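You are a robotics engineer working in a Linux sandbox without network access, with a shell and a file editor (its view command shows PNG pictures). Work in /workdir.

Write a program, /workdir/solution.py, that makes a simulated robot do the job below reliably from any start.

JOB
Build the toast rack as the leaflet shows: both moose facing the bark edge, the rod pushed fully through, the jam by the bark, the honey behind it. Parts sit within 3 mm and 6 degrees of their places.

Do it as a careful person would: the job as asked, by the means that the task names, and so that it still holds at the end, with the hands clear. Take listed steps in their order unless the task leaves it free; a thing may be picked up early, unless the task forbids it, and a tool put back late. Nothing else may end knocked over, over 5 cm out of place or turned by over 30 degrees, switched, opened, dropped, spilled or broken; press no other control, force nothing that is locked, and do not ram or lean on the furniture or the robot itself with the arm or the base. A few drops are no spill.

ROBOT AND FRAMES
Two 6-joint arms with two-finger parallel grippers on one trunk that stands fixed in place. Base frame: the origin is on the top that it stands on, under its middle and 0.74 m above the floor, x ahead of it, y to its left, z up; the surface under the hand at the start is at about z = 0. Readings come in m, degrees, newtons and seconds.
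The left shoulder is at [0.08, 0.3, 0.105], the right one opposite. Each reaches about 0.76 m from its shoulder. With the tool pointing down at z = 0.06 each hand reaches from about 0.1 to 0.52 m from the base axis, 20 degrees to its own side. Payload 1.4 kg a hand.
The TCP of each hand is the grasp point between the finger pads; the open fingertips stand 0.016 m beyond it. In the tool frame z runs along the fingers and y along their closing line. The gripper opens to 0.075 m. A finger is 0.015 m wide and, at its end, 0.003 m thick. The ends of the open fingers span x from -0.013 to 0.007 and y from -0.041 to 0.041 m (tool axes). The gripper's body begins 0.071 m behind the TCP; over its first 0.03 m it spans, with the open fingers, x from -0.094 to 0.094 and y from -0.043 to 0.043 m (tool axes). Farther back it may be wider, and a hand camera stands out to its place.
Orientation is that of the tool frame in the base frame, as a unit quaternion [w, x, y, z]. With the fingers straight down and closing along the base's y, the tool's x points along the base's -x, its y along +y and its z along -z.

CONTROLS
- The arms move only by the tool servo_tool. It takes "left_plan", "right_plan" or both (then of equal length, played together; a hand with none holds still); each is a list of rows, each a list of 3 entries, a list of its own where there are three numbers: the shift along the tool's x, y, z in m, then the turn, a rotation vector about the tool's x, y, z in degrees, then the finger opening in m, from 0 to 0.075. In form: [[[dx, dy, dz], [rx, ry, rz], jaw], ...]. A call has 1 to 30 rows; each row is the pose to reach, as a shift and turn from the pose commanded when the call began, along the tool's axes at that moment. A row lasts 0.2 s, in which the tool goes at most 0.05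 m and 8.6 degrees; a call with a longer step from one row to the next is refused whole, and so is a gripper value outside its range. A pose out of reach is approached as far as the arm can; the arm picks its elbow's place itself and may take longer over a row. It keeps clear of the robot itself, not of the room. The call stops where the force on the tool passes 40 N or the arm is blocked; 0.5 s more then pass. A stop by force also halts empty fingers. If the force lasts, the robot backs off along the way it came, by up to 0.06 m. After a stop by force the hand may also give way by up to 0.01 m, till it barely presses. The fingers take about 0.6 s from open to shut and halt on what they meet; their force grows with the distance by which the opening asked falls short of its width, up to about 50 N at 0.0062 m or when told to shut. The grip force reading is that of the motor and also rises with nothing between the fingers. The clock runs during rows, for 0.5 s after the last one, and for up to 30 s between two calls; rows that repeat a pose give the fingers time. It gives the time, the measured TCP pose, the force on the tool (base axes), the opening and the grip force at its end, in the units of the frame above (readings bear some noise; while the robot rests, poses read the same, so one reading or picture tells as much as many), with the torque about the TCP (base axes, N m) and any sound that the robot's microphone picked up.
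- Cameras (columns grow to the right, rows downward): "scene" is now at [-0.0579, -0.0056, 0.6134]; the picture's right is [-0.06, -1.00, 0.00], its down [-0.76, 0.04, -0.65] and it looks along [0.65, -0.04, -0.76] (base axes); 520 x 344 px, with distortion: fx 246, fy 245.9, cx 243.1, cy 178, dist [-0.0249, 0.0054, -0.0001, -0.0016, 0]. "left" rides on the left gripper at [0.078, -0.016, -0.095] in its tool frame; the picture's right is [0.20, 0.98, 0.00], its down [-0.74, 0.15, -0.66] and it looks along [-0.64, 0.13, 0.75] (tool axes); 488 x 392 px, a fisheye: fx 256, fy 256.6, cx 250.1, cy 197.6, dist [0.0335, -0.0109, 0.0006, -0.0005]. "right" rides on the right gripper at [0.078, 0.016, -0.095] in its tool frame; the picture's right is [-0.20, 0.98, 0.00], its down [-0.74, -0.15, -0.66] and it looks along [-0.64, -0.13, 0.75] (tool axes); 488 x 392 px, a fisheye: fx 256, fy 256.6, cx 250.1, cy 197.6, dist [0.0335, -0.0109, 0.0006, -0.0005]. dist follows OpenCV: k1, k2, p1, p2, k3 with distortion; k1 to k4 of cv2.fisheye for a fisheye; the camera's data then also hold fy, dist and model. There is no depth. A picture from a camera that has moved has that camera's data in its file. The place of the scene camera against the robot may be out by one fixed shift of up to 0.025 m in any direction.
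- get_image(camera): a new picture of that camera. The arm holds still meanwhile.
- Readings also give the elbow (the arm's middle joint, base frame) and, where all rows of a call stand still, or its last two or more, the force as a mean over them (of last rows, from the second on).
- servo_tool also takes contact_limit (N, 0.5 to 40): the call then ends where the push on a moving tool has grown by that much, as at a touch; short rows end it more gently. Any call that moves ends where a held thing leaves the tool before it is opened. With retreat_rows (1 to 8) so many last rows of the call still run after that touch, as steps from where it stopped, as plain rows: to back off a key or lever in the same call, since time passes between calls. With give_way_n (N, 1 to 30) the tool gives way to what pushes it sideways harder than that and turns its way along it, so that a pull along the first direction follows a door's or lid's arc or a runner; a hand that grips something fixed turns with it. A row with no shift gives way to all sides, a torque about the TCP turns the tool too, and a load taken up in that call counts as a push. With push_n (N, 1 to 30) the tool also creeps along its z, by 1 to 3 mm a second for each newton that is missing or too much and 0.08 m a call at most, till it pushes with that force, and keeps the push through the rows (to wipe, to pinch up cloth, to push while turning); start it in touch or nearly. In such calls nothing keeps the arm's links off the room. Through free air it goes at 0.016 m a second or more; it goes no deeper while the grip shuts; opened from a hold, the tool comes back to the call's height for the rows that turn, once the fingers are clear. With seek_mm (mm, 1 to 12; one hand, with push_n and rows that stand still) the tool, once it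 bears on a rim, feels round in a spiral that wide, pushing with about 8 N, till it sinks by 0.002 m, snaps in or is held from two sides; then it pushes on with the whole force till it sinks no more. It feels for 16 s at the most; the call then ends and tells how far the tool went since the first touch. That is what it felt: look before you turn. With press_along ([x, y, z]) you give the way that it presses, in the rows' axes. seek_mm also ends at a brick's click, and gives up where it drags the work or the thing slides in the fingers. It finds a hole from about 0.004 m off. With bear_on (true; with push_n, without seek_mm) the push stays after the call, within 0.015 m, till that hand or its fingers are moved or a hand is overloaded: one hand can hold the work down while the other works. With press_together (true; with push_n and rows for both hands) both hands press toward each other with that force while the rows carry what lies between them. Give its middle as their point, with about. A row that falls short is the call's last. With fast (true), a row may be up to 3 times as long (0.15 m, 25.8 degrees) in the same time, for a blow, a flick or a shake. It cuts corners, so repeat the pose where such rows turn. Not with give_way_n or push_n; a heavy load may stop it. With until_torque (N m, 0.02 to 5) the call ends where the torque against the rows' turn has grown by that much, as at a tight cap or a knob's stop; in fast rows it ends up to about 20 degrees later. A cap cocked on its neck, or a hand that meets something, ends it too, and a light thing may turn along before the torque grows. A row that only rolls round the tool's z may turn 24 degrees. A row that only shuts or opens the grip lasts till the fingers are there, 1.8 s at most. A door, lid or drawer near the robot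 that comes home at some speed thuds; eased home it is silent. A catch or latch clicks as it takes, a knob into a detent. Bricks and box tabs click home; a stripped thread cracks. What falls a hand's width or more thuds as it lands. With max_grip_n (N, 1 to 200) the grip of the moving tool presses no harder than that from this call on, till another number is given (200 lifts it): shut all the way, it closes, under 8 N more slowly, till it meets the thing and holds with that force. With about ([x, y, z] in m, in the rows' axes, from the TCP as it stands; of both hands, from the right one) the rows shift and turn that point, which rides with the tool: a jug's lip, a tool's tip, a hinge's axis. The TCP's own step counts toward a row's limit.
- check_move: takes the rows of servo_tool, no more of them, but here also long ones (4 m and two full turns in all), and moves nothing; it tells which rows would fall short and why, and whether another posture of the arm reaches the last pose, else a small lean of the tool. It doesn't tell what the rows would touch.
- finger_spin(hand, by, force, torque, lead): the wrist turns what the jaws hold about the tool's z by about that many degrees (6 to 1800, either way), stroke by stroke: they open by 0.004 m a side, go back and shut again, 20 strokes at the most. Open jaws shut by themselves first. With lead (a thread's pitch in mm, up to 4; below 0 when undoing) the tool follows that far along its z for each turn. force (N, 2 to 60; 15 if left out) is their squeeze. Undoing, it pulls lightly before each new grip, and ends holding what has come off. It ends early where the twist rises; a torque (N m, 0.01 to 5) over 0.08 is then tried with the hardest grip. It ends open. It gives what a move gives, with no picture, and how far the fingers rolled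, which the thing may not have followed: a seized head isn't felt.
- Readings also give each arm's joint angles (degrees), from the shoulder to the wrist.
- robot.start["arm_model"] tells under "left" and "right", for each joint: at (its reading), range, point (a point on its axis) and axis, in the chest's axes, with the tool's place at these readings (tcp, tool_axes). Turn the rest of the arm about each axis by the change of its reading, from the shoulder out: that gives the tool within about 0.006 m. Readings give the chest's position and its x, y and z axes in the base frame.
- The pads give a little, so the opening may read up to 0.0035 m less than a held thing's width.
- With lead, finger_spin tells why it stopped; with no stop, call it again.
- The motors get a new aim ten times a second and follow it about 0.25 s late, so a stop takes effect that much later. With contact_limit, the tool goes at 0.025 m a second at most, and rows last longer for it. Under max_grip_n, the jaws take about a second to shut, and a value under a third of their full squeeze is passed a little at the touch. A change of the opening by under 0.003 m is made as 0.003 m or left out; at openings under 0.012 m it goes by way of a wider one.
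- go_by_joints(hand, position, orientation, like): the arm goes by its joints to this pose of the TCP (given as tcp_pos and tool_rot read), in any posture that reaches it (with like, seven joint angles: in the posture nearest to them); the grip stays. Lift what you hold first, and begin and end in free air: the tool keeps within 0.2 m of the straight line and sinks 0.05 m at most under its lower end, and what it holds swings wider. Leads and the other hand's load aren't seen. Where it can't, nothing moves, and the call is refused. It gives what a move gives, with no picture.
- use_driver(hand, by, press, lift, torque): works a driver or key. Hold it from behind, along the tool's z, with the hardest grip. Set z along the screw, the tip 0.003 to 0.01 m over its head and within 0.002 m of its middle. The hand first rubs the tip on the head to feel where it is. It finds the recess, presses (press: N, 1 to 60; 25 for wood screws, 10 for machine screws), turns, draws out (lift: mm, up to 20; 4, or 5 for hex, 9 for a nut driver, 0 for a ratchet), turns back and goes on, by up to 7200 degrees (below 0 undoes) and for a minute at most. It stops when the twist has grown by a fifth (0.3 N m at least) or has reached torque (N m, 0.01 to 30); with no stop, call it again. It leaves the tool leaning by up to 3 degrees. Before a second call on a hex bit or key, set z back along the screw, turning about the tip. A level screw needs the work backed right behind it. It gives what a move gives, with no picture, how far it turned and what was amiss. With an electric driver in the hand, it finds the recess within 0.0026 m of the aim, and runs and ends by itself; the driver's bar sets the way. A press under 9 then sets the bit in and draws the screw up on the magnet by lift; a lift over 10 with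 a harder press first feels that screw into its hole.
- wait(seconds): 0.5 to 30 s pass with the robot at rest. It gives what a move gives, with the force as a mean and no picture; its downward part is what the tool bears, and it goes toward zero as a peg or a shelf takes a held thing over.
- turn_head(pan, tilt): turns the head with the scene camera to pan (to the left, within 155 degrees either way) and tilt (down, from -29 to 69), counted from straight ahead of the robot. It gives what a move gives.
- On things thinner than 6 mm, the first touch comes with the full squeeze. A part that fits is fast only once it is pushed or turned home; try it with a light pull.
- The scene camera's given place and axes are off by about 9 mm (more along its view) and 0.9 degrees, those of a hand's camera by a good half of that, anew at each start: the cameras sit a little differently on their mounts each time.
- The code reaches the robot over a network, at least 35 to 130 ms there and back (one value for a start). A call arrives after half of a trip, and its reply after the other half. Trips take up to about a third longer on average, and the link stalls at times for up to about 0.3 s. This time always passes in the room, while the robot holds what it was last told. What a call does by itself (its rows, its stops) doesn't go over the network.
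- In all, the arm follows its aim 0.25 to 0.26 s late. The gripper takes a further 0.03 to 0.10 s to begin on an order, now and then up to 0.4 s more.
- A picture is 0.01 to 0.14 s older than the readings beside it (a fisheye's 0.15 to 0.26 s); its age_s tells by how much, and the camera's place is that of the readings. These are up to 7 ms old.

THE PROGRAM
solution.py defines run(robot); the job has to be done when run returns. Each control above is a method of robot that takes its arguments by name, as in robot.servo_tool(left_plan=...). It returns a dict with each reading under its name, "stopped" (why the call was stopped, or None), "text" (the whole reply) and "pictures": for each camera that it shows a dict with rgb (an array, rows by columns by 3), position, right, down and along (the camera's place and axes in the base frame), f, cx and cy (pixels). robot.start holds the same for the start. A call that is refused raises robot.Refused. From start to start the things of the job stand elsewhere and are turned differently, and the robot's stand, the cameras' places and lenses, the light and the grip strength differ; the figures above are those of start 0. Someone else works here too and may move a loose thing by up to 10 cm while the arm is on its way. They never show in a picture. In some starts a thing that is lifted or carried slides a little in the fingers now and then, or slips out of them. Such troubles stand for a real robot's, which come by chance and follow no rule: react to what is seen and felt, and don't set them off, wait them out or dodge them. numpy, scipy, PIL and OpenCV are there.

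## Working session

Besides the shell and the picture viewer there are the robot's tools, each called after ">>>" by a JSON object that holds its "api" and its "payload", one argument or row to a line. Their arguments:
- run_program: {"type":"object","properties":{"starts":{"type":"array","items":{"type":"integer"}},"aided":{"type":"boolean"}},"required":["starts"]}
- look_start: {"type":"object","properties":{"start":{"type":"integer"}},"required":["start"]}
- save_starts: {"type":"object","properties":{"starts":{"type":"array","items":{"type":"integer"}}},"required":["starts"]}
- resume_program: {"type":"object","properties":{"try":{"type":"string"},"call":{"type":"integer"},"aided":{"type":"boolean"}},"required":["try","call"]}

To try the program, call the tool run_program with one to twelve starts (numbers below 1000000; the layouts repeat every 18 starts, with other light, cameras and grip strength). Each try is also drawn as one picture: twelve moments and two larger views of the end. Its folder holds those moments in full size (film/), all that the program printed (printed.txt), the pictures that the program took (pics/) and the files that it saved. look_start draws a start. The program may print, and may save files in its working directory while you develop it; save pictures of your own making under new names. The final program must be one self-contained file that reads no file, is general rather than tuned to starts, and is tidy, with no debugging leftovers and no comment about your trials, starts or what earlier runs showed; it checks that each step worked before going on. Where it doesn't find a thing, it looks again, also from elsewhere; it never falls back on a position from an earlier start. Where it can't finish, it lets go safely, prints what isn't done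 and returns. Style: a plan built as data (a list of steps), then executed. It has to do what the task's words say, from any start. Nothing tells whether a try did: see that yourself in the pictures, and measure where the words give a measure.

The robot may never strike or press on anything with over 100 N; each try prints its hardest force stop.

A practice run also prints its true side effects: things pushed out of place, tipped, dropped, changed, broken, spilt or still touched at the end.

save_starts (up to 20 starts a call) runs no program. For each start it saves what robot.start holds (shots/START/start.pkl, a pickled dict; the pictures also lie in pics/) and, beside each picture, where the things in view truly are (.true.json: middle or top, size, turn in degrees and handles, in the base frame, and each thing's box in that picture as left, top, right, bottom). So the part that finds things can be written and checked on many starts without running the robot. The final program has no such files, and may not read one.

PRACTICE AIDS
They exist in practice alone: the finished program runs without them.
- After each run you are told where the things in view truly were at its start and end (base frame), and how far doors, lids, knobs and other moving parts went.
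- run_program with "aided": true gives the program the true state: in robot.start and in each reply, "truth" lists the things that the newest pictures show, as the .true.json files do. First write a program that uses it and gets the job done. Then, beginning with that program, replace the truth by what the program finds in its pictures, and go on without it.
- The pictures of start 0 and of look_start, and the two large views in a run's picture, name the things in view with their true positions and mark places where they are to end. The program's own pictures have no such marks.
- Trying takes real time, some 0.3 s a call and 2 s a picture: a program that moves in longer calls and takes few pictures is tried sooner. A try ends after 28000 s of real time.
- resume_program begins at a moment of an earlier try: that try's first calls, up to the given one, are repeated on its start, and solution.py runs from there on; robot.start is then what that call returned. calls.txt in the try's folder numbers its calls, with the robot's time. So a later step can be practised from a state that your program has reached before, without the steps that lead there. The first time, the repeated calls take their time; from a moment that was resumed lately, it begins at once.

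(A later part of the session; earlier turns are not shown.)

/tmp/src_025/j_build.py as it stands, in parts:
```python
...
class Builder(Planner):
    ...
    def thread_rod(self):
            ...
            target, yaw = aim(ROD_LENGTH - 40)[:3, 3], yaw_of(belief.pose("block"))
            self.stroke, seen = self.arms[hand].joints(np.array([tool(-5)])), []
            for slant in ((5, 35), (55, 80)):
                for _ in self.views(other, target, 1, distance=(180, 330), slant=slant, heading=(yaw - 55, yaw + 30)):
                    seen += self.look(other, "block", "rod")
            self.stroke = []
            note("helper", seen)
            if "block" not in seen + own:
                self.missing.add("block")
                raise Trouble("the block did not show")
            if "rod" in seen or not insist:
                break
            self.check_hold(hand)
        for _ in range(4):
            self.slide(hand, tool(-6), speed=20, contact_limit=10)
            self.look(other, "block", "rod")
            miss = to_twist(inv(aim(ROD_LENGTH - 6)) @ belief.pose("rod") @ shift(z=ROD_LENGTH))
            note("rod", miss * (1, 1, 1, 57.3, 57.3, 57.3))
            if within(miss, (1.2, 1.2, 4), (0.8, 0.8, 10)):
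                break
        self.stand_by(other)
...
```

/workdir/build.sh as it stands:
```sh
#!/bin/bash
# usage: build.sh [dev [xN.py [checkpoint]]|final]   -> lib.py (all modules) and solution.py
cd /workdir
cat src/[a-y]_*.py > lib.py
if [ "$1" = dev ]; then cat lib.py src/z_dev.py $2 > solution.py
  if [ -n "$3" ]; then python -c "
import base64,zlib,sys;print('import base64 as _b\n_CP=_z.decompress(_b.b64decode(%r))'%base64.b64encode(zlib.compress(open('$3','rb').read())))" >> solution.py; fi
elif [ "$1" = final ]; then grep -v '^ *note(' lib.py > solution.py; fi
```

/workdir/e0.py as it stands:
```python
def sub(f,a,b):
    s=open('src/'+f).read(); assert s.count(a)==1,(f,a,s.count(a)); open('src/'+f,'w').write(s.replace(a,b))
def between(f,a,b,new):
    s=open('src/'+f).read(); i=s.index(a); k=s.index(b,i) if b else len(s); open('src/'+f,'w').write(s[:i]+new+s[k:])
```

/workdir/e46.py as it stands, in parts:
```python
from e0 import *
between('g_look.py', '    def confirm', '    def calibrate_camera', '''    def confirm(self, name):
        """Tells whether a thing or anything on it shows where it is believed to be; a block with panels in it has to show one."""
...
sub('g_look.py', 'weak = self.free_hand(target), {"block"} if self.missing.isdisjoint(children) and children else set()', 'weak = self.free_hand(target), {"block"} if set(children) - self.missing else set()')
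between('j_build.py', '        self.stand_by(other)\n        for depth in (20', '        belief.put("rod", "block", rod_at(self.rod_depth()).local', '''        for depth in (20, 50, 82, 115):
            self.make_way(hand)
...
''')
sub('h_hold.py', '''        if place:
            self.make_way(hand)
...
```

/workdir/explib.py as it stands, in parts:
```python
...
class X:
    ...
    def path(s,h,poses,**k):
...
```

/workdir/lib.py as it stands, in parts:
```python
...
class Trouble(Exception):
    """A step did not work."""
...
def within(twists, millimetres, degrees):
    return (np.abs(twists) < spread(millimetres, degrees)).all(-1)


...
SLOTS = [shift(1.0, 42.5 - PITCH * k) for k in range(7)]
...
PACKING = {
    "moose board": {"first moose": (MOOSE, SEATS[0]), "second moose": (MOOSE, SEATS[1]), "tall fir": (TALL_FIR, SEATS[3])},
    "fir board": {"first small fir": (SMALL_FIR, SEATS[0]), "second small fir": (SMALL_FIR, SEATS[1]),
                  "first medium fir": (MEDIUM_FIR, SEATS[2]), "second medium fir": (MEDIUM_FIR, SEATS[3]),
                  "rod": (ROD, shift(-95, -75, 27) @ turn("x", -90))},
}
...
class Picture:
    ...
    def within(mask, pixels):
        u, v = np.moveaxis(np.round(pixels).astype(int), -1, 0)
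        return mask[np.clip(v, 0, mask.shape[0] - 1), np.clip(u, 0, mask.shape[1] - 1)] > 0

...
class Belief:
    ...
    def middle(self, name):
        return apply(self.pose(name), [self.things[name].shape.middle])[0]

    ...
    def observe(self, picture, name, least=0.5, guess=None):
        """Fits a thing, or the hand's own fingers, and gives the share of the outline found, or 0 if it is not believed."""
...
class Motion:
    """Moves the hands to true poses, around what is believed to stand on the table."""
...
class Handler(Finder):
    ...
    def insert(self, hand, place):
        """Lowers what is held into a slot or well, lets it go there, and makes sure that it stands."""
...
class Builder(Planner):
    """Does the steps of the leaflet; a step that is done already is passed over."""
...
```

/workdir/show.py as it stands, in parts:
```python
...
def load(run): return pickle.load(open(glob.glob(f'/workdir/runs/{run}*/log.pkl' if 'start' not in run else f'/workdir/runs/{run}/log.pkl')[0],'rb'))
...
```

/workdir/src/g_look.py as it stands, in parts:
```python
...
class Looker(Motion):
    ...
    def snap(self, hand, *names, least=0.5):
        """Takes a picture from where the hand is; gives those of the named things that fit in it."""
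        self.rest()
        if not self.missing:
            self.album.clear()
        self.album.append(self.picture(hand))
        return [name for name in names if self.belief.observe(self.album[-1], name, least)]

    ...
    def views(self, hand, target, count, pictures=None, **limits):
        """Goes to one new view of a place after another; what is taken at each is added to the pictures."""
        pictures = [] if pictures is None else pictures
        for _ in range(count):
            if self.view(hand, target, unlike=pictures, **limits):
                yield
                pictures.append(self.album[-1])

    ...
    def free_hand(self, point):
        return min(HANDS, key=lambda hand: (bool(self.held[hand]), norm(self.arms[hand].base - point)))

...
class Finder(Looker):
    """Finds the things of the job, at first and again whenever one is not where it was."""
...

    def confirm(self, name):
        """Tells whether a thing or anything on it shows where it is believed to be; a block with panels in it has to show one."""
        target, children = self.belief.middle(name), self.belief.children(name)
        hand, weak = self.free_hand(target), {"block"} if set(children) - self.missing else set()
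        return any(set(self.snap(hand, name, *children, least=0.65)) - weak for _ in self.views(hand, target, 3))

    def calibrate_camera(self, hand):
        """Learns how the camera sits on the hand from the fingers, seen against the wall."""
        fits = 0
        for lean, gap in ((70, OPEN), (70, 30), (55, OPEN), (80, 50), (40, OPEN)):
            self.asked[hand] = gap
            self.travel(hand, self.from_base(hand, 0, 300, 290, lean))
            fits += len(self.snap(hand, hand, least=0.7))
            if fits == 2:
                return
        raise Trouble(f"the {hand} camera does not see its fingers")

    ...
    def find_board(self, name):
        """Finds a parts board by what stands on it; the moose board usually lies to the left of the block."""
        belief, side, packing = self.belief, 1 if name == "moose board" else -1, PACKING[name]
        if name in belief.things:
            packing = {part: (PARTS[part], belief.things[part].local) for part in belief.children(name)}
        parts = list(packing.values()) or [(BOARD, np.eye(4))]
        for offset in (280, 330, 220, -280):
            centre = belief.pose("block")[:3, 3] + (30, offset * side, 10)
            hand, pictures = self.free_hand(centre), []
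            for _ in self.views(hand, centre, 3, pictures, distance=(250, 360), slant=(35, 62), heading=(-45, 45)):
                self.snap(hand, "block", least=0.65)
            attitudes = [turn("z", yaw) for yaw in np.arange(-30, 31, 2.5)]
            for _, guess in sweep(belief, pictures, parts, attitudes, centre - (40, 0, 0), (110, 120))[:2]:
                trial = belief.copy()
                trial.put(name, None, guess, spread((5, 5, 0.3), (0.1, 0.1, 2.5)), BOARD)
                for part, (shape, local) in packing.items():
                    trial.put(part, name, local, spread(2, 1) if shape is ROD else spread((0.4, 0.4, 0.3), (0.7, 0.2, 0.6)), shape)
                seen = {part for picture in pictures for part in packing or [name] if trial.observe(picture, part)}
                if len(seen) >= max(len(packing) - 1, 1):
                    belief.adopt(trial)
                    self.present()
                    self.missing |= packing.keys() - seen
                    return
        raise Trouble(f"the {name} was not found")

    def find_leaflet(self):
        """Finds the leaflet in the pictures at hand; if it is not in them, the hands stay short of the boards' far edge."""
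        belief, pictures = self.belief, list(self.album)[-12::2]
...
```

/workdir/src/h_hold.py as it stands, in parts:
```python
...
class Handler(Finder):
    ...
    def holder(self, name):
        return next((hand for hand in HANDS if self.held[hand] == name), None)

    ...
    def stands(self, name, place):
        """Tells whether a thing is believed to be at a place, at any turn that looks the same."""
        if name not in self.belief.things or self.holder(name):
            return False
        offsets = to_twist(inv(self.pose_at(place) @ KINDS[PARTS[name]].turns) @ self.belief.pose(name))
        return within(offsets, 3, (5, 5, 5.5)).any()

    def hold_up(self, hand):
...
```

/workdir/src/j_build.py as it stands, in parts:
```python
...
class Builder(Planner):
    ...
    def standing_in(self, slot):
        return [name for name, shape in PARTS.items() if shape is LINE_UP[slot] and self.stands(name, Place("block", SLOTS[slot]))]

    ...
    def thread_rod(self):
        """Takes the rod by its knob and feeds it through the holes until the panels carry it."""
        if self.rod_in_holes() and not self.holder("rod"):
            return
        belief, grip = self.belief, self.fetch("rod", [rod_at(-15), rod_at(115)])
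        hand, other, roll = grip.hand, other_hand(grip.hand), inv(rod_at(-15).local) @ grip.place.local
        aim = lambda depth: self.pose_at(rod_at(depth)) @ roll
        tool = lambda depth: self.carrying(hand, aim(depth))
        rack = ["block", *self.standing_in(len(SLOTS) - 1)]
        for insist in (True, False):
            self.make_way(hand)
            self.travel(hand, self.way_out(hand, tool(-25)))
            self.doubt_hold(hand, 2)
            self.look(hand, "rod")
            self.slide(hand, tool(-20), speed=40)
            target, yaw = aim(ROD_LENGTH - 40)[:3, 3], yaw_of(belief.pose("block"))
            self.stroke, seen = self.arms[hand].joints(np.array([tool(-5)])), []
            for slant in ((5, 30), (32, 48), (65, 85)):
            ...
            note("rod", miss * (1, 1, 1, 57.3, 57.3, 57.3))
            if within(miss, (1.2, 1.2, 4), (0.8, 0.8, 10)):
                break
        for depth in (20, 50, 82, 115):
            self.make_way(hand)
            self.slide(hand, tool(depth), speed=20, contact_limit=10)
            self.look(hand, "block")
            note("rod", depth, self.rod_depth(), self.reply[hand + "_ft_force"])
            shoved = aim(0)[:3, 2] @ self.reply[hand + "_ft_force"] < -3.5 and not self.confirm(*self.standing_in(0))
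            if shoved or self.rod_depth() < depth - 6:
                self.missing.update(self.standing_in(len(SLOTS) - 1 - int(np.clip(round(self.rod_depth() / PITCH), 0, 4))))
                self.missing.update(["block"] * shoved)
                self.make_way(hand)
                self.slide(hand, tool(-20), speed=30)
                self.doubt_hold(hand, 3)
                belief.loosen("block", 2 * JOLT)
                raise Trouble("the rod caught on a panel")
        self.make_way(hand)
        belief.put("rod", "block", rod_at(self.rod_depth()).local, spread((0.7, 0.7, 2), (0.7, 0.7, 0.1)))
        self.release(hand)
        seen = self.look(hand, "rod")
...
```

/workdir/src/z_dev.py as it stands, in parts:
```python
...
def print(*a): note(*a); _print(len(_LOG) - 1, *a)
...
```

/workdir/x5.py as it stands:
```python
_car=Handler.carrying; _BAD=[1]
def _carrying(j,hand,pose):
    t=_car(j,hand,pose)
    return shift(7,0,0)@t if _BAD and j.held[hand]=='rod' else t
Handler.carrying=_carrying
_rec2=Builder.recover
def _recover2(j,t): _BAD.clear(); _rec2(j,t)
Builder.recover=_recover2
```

```bash
cd /workdir && cat > e47.py <<'EOF'
from e0 import *
sub('h_hold.py', '''        """Tells whether a thing is believed to be at a place, at any turn that looks the same."""''', '''        """Tells whether a thing is believed to be at a place, at any turn that looks the same; nothing can stand too deep."""''')
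sub('h_hold.py', '''        return within(offsets, 3, (5, 5, 5.5)).any()
''', '''        if name != "rod":
            offsets[:, 2] = np.maximum(offsets[:, 2], 0)
        return within(offsets, 3, (5, 5, 5.5)).any()
''')
EOF
python e47.py; cat >> x5.py <<'EOF'
_sl=Motion.slide
def _slide(j,hand,*g,**o):
    if _BAD and j.held[hand]=='rod' and 'contact_limit' in o: o['contact_limit']=35
    return _sl(j,hand,*g,**o)
Motion.slide=_slide
_rd=Builder.rod_depth
Builder.rod_depth=lambda j:_rd(j)+(12 if _BAD and j.holder('rod') else 0)
EOF
./build.sh dev x5.py runs/025_start63/cp_step8_*.pkl
```

```text
(no output)
```

>>> {"api": "resume_program", "payload": {
  "try": "025_start63",
  "call": 353,
  "aided": true
}}

```text
start 63: the program ran to its end; ended at 4137 s after 1667 calls; force stops 0; side effects: none; picture: runs/031_start63/film.png
truly, at the start (base frame, m): slotted maple block middle [0.339, 0.203, 0.017], turned -97.0 degrees; moose end panel middle [0.327, 0.557, 0.065], turned -93.0 degrees; small fir divider middle [0.355, -0.02, 0.058], turned -92.0 degrees; medium fir divider middle [0.44, -0.023, 0.068], turned -92.0 degrees; tall fir divider middle [0.405, 0.436, 0.078], turned -93.0 degrees; medium fir divider middle [0.436, -0.139, 0.068], turned -92.0 degrees; small fir divider middle [0.351, -0.135, 0.058], turned -92.0 degrees; moose end panel middle [0.32, 0.441, 0.065], turned -93.0 degrees; brass tie rod middle [0.254, -0.073, 0.027], turned -92.0 degrees; mini jam jar middle [0.195, 0.64, 0.029], turned -146.0 degrees; mini honey jar middle [0.202, 0.415, 0.035], turned 132.0 degrees; moose parts board middle [0.319, 0.499, 0.013], turned -93.0 degrees; cracker pack middle [0.28, -0.437, 0.011], turned -88.0 degrees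; fir parts board middle [0.348, -0.077, 0.014], turned -92.0 degrees; marshmallow pack middle [0.18, -0.453, 0.012], turned -94.0 degrees; brown pizza box left lid wing middle [0.383, -0.562, 0.002], turned to 0.0 degrees (shut 90.0, open 0.0)
truly, at the end (base frame, m): slotted maple block middle [0.343, 0.245, 0.017], turned -96.0 degrees; moose end panel middle [0.334, 0.145, 0.078], turned -6.0 degrees; small fir divider middle [0.346, 0.26, 0.066], turned -6.0 degrees; medium fir divider middle [0.343, 0.235, 0.076], turned -6.0 degrees; tall fir divider middle [0.34, 0.209, 0.086], turned 174.0 degrees; medium fir divider middle [0.338, 0.183, 0.076], turned -6.0 degrees; small fir divider middle [0.335, 0.159, 0.066], turned -6.0 degrees; moose end panel middle [0.349, 0.286, 0.073], turned -6.0 degrees; brass tie rod middle [0.131, -0.028, 0.007], turned -49.0 degrees; mini honey jar middle [0.202, 0.415, 0.035], turned 132.0 degrees; cracker pack middle [0.28, -0.437, 0.011], turned -88.0 degrees; marshmallow pack middle [0.18, -0.453, 0.012], turned -94.0 degrees; moose parts board middle [0.319, 0.499, 0.013], turned -93.0 degrees; brown pizza box left back ear middle [0.276, -0.552, 0.002], turned to 0.0 degrees (shut 90.0, open 0.0); milk chocolate middle [0.095, -0.455, 0.008], turned -87.0 degrees; brown pizza box left side middle [0.168, -0.552, 0.002], turned to 0.0 degrees (shut 90.0, open 0.0)
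truly, parts that move: brown pizza box left lid wing turns from 90 (shut) to 0 (open) degrees: 0 at the start, 0 to 0 on the way, 0 at the end; brown pizza box left back ear turns from 90 (shut) to 0 (open) degrees: 0 at the start, 0 to 0 on the way, 0 at the end; brown pizza box left side turns from 90 (shut) to 0 (open) degrees: 0 at the start, 0 to 0 on the way, 0 at the end; brown pizza box left front ear turns from 90 (shut) to 0 (open) degrees: -0 at the start, -0 to -0 on the way, -0 at the end; brown pizza box lid turns from 90 (shut) to 0 (open) degrees: 0 at the start, 0 to 0 on the way, 0 at the end; brown pizza box back wall turns from 90 (shut) to 0 (open) degrees: -0 at the start, -0 to -0 on the way, -0 at the end; brown pizza box lid flap turns from 90 (shut) to 0 (open) degrees: 0 at the start, 0 to 0 on the way, 0 at the end
57 Setback at 'thread the rod through the panels': the rod caught on a panel
340 Setback at 'thread the rod through the panels': the second medium fir was not found
610 Setback at 'thread the rod through the panels': the second medium fir was not found
866 Setback at 'thread the rod through the panels': the second medium fir was not found
1121 Setback at 'thread the rod through the panels': the second medium fir was not found
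1386 Setback at 'thread the rod through the panels': the second medium fir was not found
1660 Setback at 'thread the rod through the panels': the second medium fir was not found
1667 Not done: thread the rod through the panels; push the rod home; set the jam into the well by the bark; set the honey into the well behind it; look the rack over; take the hands away
cpu 1164 calls 1668 time 4137
```

```bash
cd /workdir && python show.py 031_start63 notes | cut -c1-170 | head -40
```

```text
1 # take rod 0.99 right [ -0.   -5.8 -12.6] [0.  1.  0.3] 18.0 block
5 # before ['rod']
8 # at ['rod'] [ 0.2 -0.1  0.7  0.1 -0.  -0.1]
9 # shut 17.4
23 # helper ['block', 'first moose', 'rod', 'block', 'first moose', 'rod', 'block', 'first moose', 'rod']
26 # rod [ 5.4  1.3  0.4  0.1 -0.3  0. ]
29 # rod [ 7.9 -0.1  0.9 -0.1  0.2 -0. ]
32 # rod [ 8.1 -0.   1.  -0.1  0.2 -0. ]
35 # rod [ 6.8  1.4  1.1 -0.2  0.1  0.1]
39 # rod 20 13.51 [-0.9, -7.7, 0.2]
46 # rod 50 57.86 [-0.9, -6.3, -0.2]
57 # Setback at 'thread the rod through the panels': the rod caught on a panel
84 # loose second medium fir [329.4 129.7  76.5] False
100 # loose second medium fir [353.1 283.   25. ] False
109 # loose second medium fir [395.1 264.8  25. ] False
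118 # loose second medium fir [464.2 222.4  25. ] False
133 # loose second medium fir [484.  196.1  25. ] False
143 # loose second medium fir [389.4 238.6  25. ] False
152 # loose second medium fir [372.8 282.   25. ] False
168 # loose second medium fir [337.5 276.7  25. ] False
177 # loose second medium fir [386.7 246.2  25. ] False
186 # loose second medium fir [482. 211.  25.] False
201 # loose second medium fir [444.6 134.2  25. ] False
210 # loose second medium fir [326.2 218.3  25. ] False
232 # loose second medium fir [548.8 292.9  25. ] False
241 # loose second medium fir [358.8 222.3  25. ] False
250 # loose second medium fir [267.7 230.3  25. ] False
277 # loose second medium fir [406.7 277.2  25. ] False
286 # loose second medium fir [552.2 275.7  25. ] False
295 # loose second medium fir [412.9 242.6  25. ] False
310 # loose second medium fir [349.6 326.5  25. ] False
319 # loose second medium fir [547.4 307.3  25. ] False
328 # loose second medium fir [396.3 274.5  25. ] False
340 # Setback at 'thread the rod through the panels': the second medium fir was not found
358 # loose second medium fir [310.2 252.5  25. ] False
367 # loose second medium fir [375.  273.5  25. ] False
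382 # loose second medium fir [370.4 292.5  25. ] False
397 # loose second medium fir [441.6 214.1  25. ] False
406 # loose second medium fir [326.2 268.8  25. ] False
416 # loose second medium fir [395.2 262.9  25. ] False
```

```bash
cd /workdir && python show.py 031_start63 list 39 75 | cut -c1-130 | head -90; python - <<'EOF'
import sys; sys.path.insert(0,'/workdir')
from show import *
D=load('031_start63'); last={}
for n,(name,k,r) in enumerate(D['log'][:100]):
    for t in r.get('truth',[]):
        if 'block' in t['name'] or ('moose end' in t['name'] and t['centre'][1]<.2):
            c=np.array(t['centre'])*1000
            if t['name'] not in last or np.linalg.norm(c-last[t['name']])>1.5: print(n,t['name'],c.round(),t['tilt']); last[t['name']]=c
EOF
```

```text
39 p39 r block NO 0 0.00 m0 [0. 0. 0. 0. 0. 0.]
39 p39 r first moose ok 20 0.95 m6 [-2.7  1.4  1.2  0.2 -0.   0.5]
39 # rod 20 13.51 [-0.9, -7.7, 0.2]
42 p42 l second moose ok 108 0.72 m1 [-0.5 -0.6 -0.3 -0.1  0.1 -0.1]
46 p46 r block NO 0 0.00 m0 [0. 0. 0. 0. 0. 0.]
46 p46 r first moose NO 0 0.00 m0 [0. 0. 0. 0. 0. 0.]
46 p46 r second small fir NO 0 0.00 m0 [0. 0. 0. 0. 0. 0.]
46 # rod 50 57.86 [-0.9, -6.3, -0.2]
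49 p49 l second moose NO 24 0.15 m7 [-1.3 -3.4  0.3 -0.4  0.3  0.1]
52 p52 l second moose NO 25 0.24 m0 [-0.8  0.5 -0.3  0.1  0.1  0.1]
55 p55 l second moose NO 25 0.20 m11 [ 4.8  2.6  1.2  0.3 -0.7  0.5]
57 # Setback at 'thread the rod through the panels': the rod caught on a panel
63 p63 l block NO 59 0.33 m4 [-2.9  3.5 -0.8  0.1  0.2  0.7]
63 p63 l first moose NO 16 0.22 m1 [ 1.7  2.4 -0.2  0.1  0.   0.4]
63 p63 l second moose NO 27 0.36 m13 [ 1.8  8.5  0.8  0.5 -0.1 -0.2]
63 p63 l tall fir NO 13 0.28 m16 [ 2.2  8.2 -0.2  0.6 -0.2  1.3]
63 p63 l first small fir ok 40 0.73 m18 [ -2.5 -10.5  -0.6  -0.3   0.1  -0.1]
63 p63 l second small fir NO 0 0.00 m2 [-1.4 -0.2  1.3 -0.1 -0.2 -0.3]
63 p63 l first medium fir ok 60 0.83 m0 [ 0.1 -0.1  0.2  0.  -0.   0. ]
63 p63 l second medium fir NO 0 0.00 m1 [ 0.8  0.2 -0.1  0.1 -0.   0.4]
66 p66 l second medium fir NO 4 0.06 m0 [-0.4  0.3 -0.3  0.   0.1 -0.1]
69 p69 l second medium fir NO 3 0.11 m9 [-4.9  4.  -1.7  0.4  0.5  0.1]
72 p72 l second medium fir NO 1 0.03 m6 [-4.3  2.7 -1.2  0.3  0.3 -0.3]
75 p75 l block NO 54 0.35 m4 [-0.3 -3.7  0.3 -0.4 -0.   0.2]
75 p75 l first moose NO 15 0.20 m22 [ 5.9 -7.3  5.6 -1.  -0.7  0.6]
75 p75 l second moose NO 27 0.30 m34 [-2.4 11.1  0.2  0.8  0.1  0.1]
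75 p75 l tall fir NO 28 0.31 m2 [-0.1  1.8  0.2  0.3 -0.   0.5]
75 p75 l first small fir ok 50 0.79 m5 [-0.2 -4.   0.  -0.2 -0.  -0.5]
75 p75 l second small fir NO 5 0.11 m0 [-0.2 -0.   0.1 -0.  -0.  -0. ]
75 p75 l first medium fir ok 62 0.83 m2 [ 0.3 -0.1  0.7 -0.1 -0.1  0.3]
75 p75 l second medium fir NO 3 0.05 m3 [-0.9 -0.3  0.3 -0.1 -0.  -0.6]
0 slotted maple block [339. 203.  17.] 0
0 moose end panel [326.  90.  73.] 0
37 moose end panel [327.  96.  73.] 7
44 slotted maple block [343. 244.  17.] 0
44 moose end panel [333. 139.  73.] 9
50 moose end panel [333. 142.  75.] 13
53 moose end panel [334. 147.  76.] 20
56 moose end panel [334. 149.  77.] 22
57 moose end panel [334. 145.  78.] 17
```

```bash
cd /workdir && cat > e48.py <<'EOF'
from e0 import *
between('g_look.py', '    def confirm', '    def calibrate_camera', '''    def confirm(self, name):
        """Tells whether a thing shows where it is believed to be: for a board anything on it will do, but the block needs a panel too."""
        target, children = self.belief.middle(name), self.belief.children(name)
        hand, witnesses = self.free_hand(target), [child for child in children if name == "block" and child not in self.missing]
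        for _ in self.views(hand, target, 3):
            if self.snap(hand, name, *children * (name in PACKING), least=0.65):
                if not witnesses or any(self.belief.observe(self.album[-1], child, 0.65) for child in witnesses):
                    return True
        return False

''')
sub('g_look.py', '''                    return
        raise Trouble(f"the {name} was not found")

    def fit_loose''', '''                    return
        self.missing.add("block")
        raise Trouble(f"the {name} was not found")

    def fit_loose''')
sub('j_build.py', '''and not self.confirm(*self.standing_in(0))
''', '''and not all(map(self.confirm, ends))
''')
sub('j_build.py', '''                self.missing.update(["block"] * shoved)
''', '''                self.missing.update(["block", *ends] * shoved)
''')
sub('j_build.py', '''        rack = ["block", *self.standing_in(len(SLOTS) - 1)]
''', '''        ends = self.standing_in(len(SLOTS) - 1) + self.standing_in(0)
        rack = ["block", ends[0]]
''')
EOF
python e48.py; cat >> x5.py <<'EOF'
_cf=Finder.confirm; _N=[]
def _confirm(j,name):
    if _BAD and j.holder('rod') and len(_N)<2: _N.append(1); return True
    return _cf(j,name)
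Finder.confirm=_confirm
SETBACKS=5
EOF
./build.sh dev x5.py runs/025_start63/cp_step8_*.pkl
```

```text
(no output)
```

>>> {"api": "resume_program", "payload": {
  "try": "025_start63",
  "call": 353,
  "aided": true
}}

```text
start 63: the program ran to its end; ended at 828 s after 200 calls; force stops 0; side effects: none; picture: runs/032_start63/film.png
truly, at the start (base frame, m): slotted maple block middle [0.339, 0.203, 0.017], turned -97.0 degrees; moose end panel middle [0.327, 0.557, 0.065], turned -93.0 degrees; small fir divider middle [0.355, -0.02, 0.058], turned -92.0 degrees; medium fir divider middle [0.44, -0.023, 0.068], turned -92.0 degrees; tall fir divider middle [0.405, 0.436, 0.078], turned -93.0 degrees; medium fir divider middle [0.436, -0.139, 0.068], turned -92.0 degrees; small fir divider middle [0.351, -0.135, 0.058], turned -92.0 degrees; moose end panel middle [0.32, 0.441, 0.065], turned -93.0 degrees; brass tie rod middle [0.254, -0.073, 0.027], turned -92.0 degrees; mini jam jar middle [0.195, 0.64, 0.029], turned -146.0 degrees; mini honey jar middle [0.202, 0.415, 0.035], turned 132.0 degrees; moose parts board middle [0.319, 0.499, 0.013], turned -93.0 degrees; cracker pack middle [0.28, -0.437, 0.011], turned -88.0 degrees; fir parts board middle [0.348, -0.077, 0.014], turned -92.0 degrees; marshmallow pack middle [0.18, -0.453, 0.012], turned -94.0 degrees; brown pizza box left lid wing middle [0.383, -0.562, 0.002], turned to 0.0 degrees (shut 90.0, open 0.0)
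truly, at the end (base frame, m): slotted maple block middle [0.343, 0.244, 0.017], turned -96.0 degrees; moose end panel middle [0.334, 0.132, 0.073], turned -6.0 degrees; small fir divider middle [0.346, 0.26, 0.066], turned -6.0 degrees; medium fir divider middle [0.344, 0.235, 0.076], turned -6.0 degrees; tall fir divider middle [0.341, 0.209, 0.086], turned 174.0 degrees; medium fir divider middle [0.339, 0.184, 0.076], turned -6.0 degrees; small fir divider middle [0.336, 0.157, 0.066], turned -6.0 degrees; moose end panel middle [0.349, 0.286, 0.073], turned -6.0 degrees; brass tie rod middle [0.341, 0.203, 0.044], turned -96.0 degrees; mini jam jar middle [0.325, 0.344, 0.045], turned -172.0 degrees; mini honey jar middle [0.382, 0.338, 0.045], turned 106.0 degrees; cracker pack middle [0.28, -0.437, 0.011], turned -88.0 degrees; marshmallow pack middle [0.18, -0.453, 0.012], turned -94.0 degrees; moose parts board middle [0.319, 0.499, 0.013], turned -93.0 degrees; brown pizza box left back ear middle [0.276, -0.552, 0.002], turned to 0.0 degrees (shut 90.0, open 0.0); milk chocolate middle [0.095, -0.455, 0.008], turned -87.0 degrees
truly, parts that move: brown pizza box left lid wing turns from 90 (shut) to 0 (open) degrees: 0 at the start, 0 to 0 on the way, 0 at the end; brown pizza box left back ear turns from 90 (shut) to 0 (open) degrees: 0 at the start, 0 to 0 on the way, 0 at the end; brown pizza box left side turns from 90 (shut) to 0 (open) degrees: 0 at the start, 0 to 0 on the way, 0 at the end
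53 Setback at 'thread the rod through the panels': the rod caught on a panel
200 The toast rack is built.
cpu 20 calls 201 time 828
```

```bash
cd /workdir && python show.py 032_start63 notes | cut -c1-170 | head -40
```

```text
1 # take rod 0.99 right [ -0.   -5.8 -12.6] [0.  1.  0.3] 18.0 block
5 # before ['rod']
8 # at ['rod'] [ 0.9  0.1  0.6  0.3 -0.2 -0.3]
9 # shut 17.4
23 # helper ['block', 'first moose', 'rod', 'block', 'first moose', 'rod', 'block', 'first moose', 'rod']
26 # rod [ 5.2  1.6  0.3 -0.2 -0.2  0.3]
29 # rod [ 6.3  0.5  0.2 -0.   0.   0.2]
32 # rod [ 6.8  0.6  0.5  0.1  0.  -0.1]
35 # rod [ 6.8 -0.6  2.4  0.2 -0.2 -0.2]
39 # rod 20 14.76 [-2.0, -6.6, 0.6]
42 # rod 50 56.58 [0.2, -5.4, -0.3]
53 # Setback at 'thread the rod through the panels': the rod caught on a panel
103 # helper ['block', 'first moose', 'rod', 'block', 'first moose', 'rod', 'block', 'first moose', 'rod']
106 # rod [-1.2 -2.2  1.1  0.8 -0.5  0.2]
109 # rod [ 0.8  1.2 -0.2 -0.2  0.3 -0.1]
113 # rod 20 19.58 [-0.2, -1.3, -0.6]
116 # rod 50 48.71 [-1.0, -0.6, -1.5]
119 # rod 82 81.31 [-1.7, -0.7, -0.5]
122 # rod 115 114.72 [-0.9, -1.4, -1.0]
126 # left ['rod'] [  0.3   0.7 -58.    0.    0.1   0. ]
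134 # push 6.0 [0.3 0.5 5.1]
139 # pushed ['block', 'rod'] [-0.3  0.  -0.6  0.1 -0.   0. ]
142 # pushed ['block', 'rod', 'rod'] [-0.   0.6 -0.3 -0.2 -0.2  0. ]
142 # take jam 0.7 left [ 0.  0. 20.] [-0.  -0.3 -1. ] 42.6 block
147 # before ['jam']
150 # at ['jam'] [-0.9  1.4  1.4  0.   0.2 -0. ]
151 # shut 41.7
156 # way in ['block', 'jam']
159 # hover 0 0 [-1.   0.2  1.  -0.1  0.1 -0.2]
160 # STOP 11 (left hand): the force on the tool changed by as much as  []
160 # down 13.47 [0.8, 0.4, 1.4]
160 # height 0.53
164 # placed jam ['jam'] [ 0.1 -0.1 -1.1 -0.6 -0.2  0. ]
164 # take honey 0.8 left [ 0.  0. 20.] [ 0.  0. -1.] 42.6 block
168 # before ['honey']
171 # at ['honey'] [ 0.1 -0.3  0.9  0.1  0.1 -0.1]
172 # shut 41.4
177 # way in ['block', 'honey']
180 # hover 0 0 [ 0.2 -0.8 -0.5  0.1 -0.  -0.3]
181 # down 15.11 [1.0, -0.1, -0.6]
```

```bash
cd /workdir && ./build.sh dev x0.py && cat x0.py
```

```text
(no output)
```

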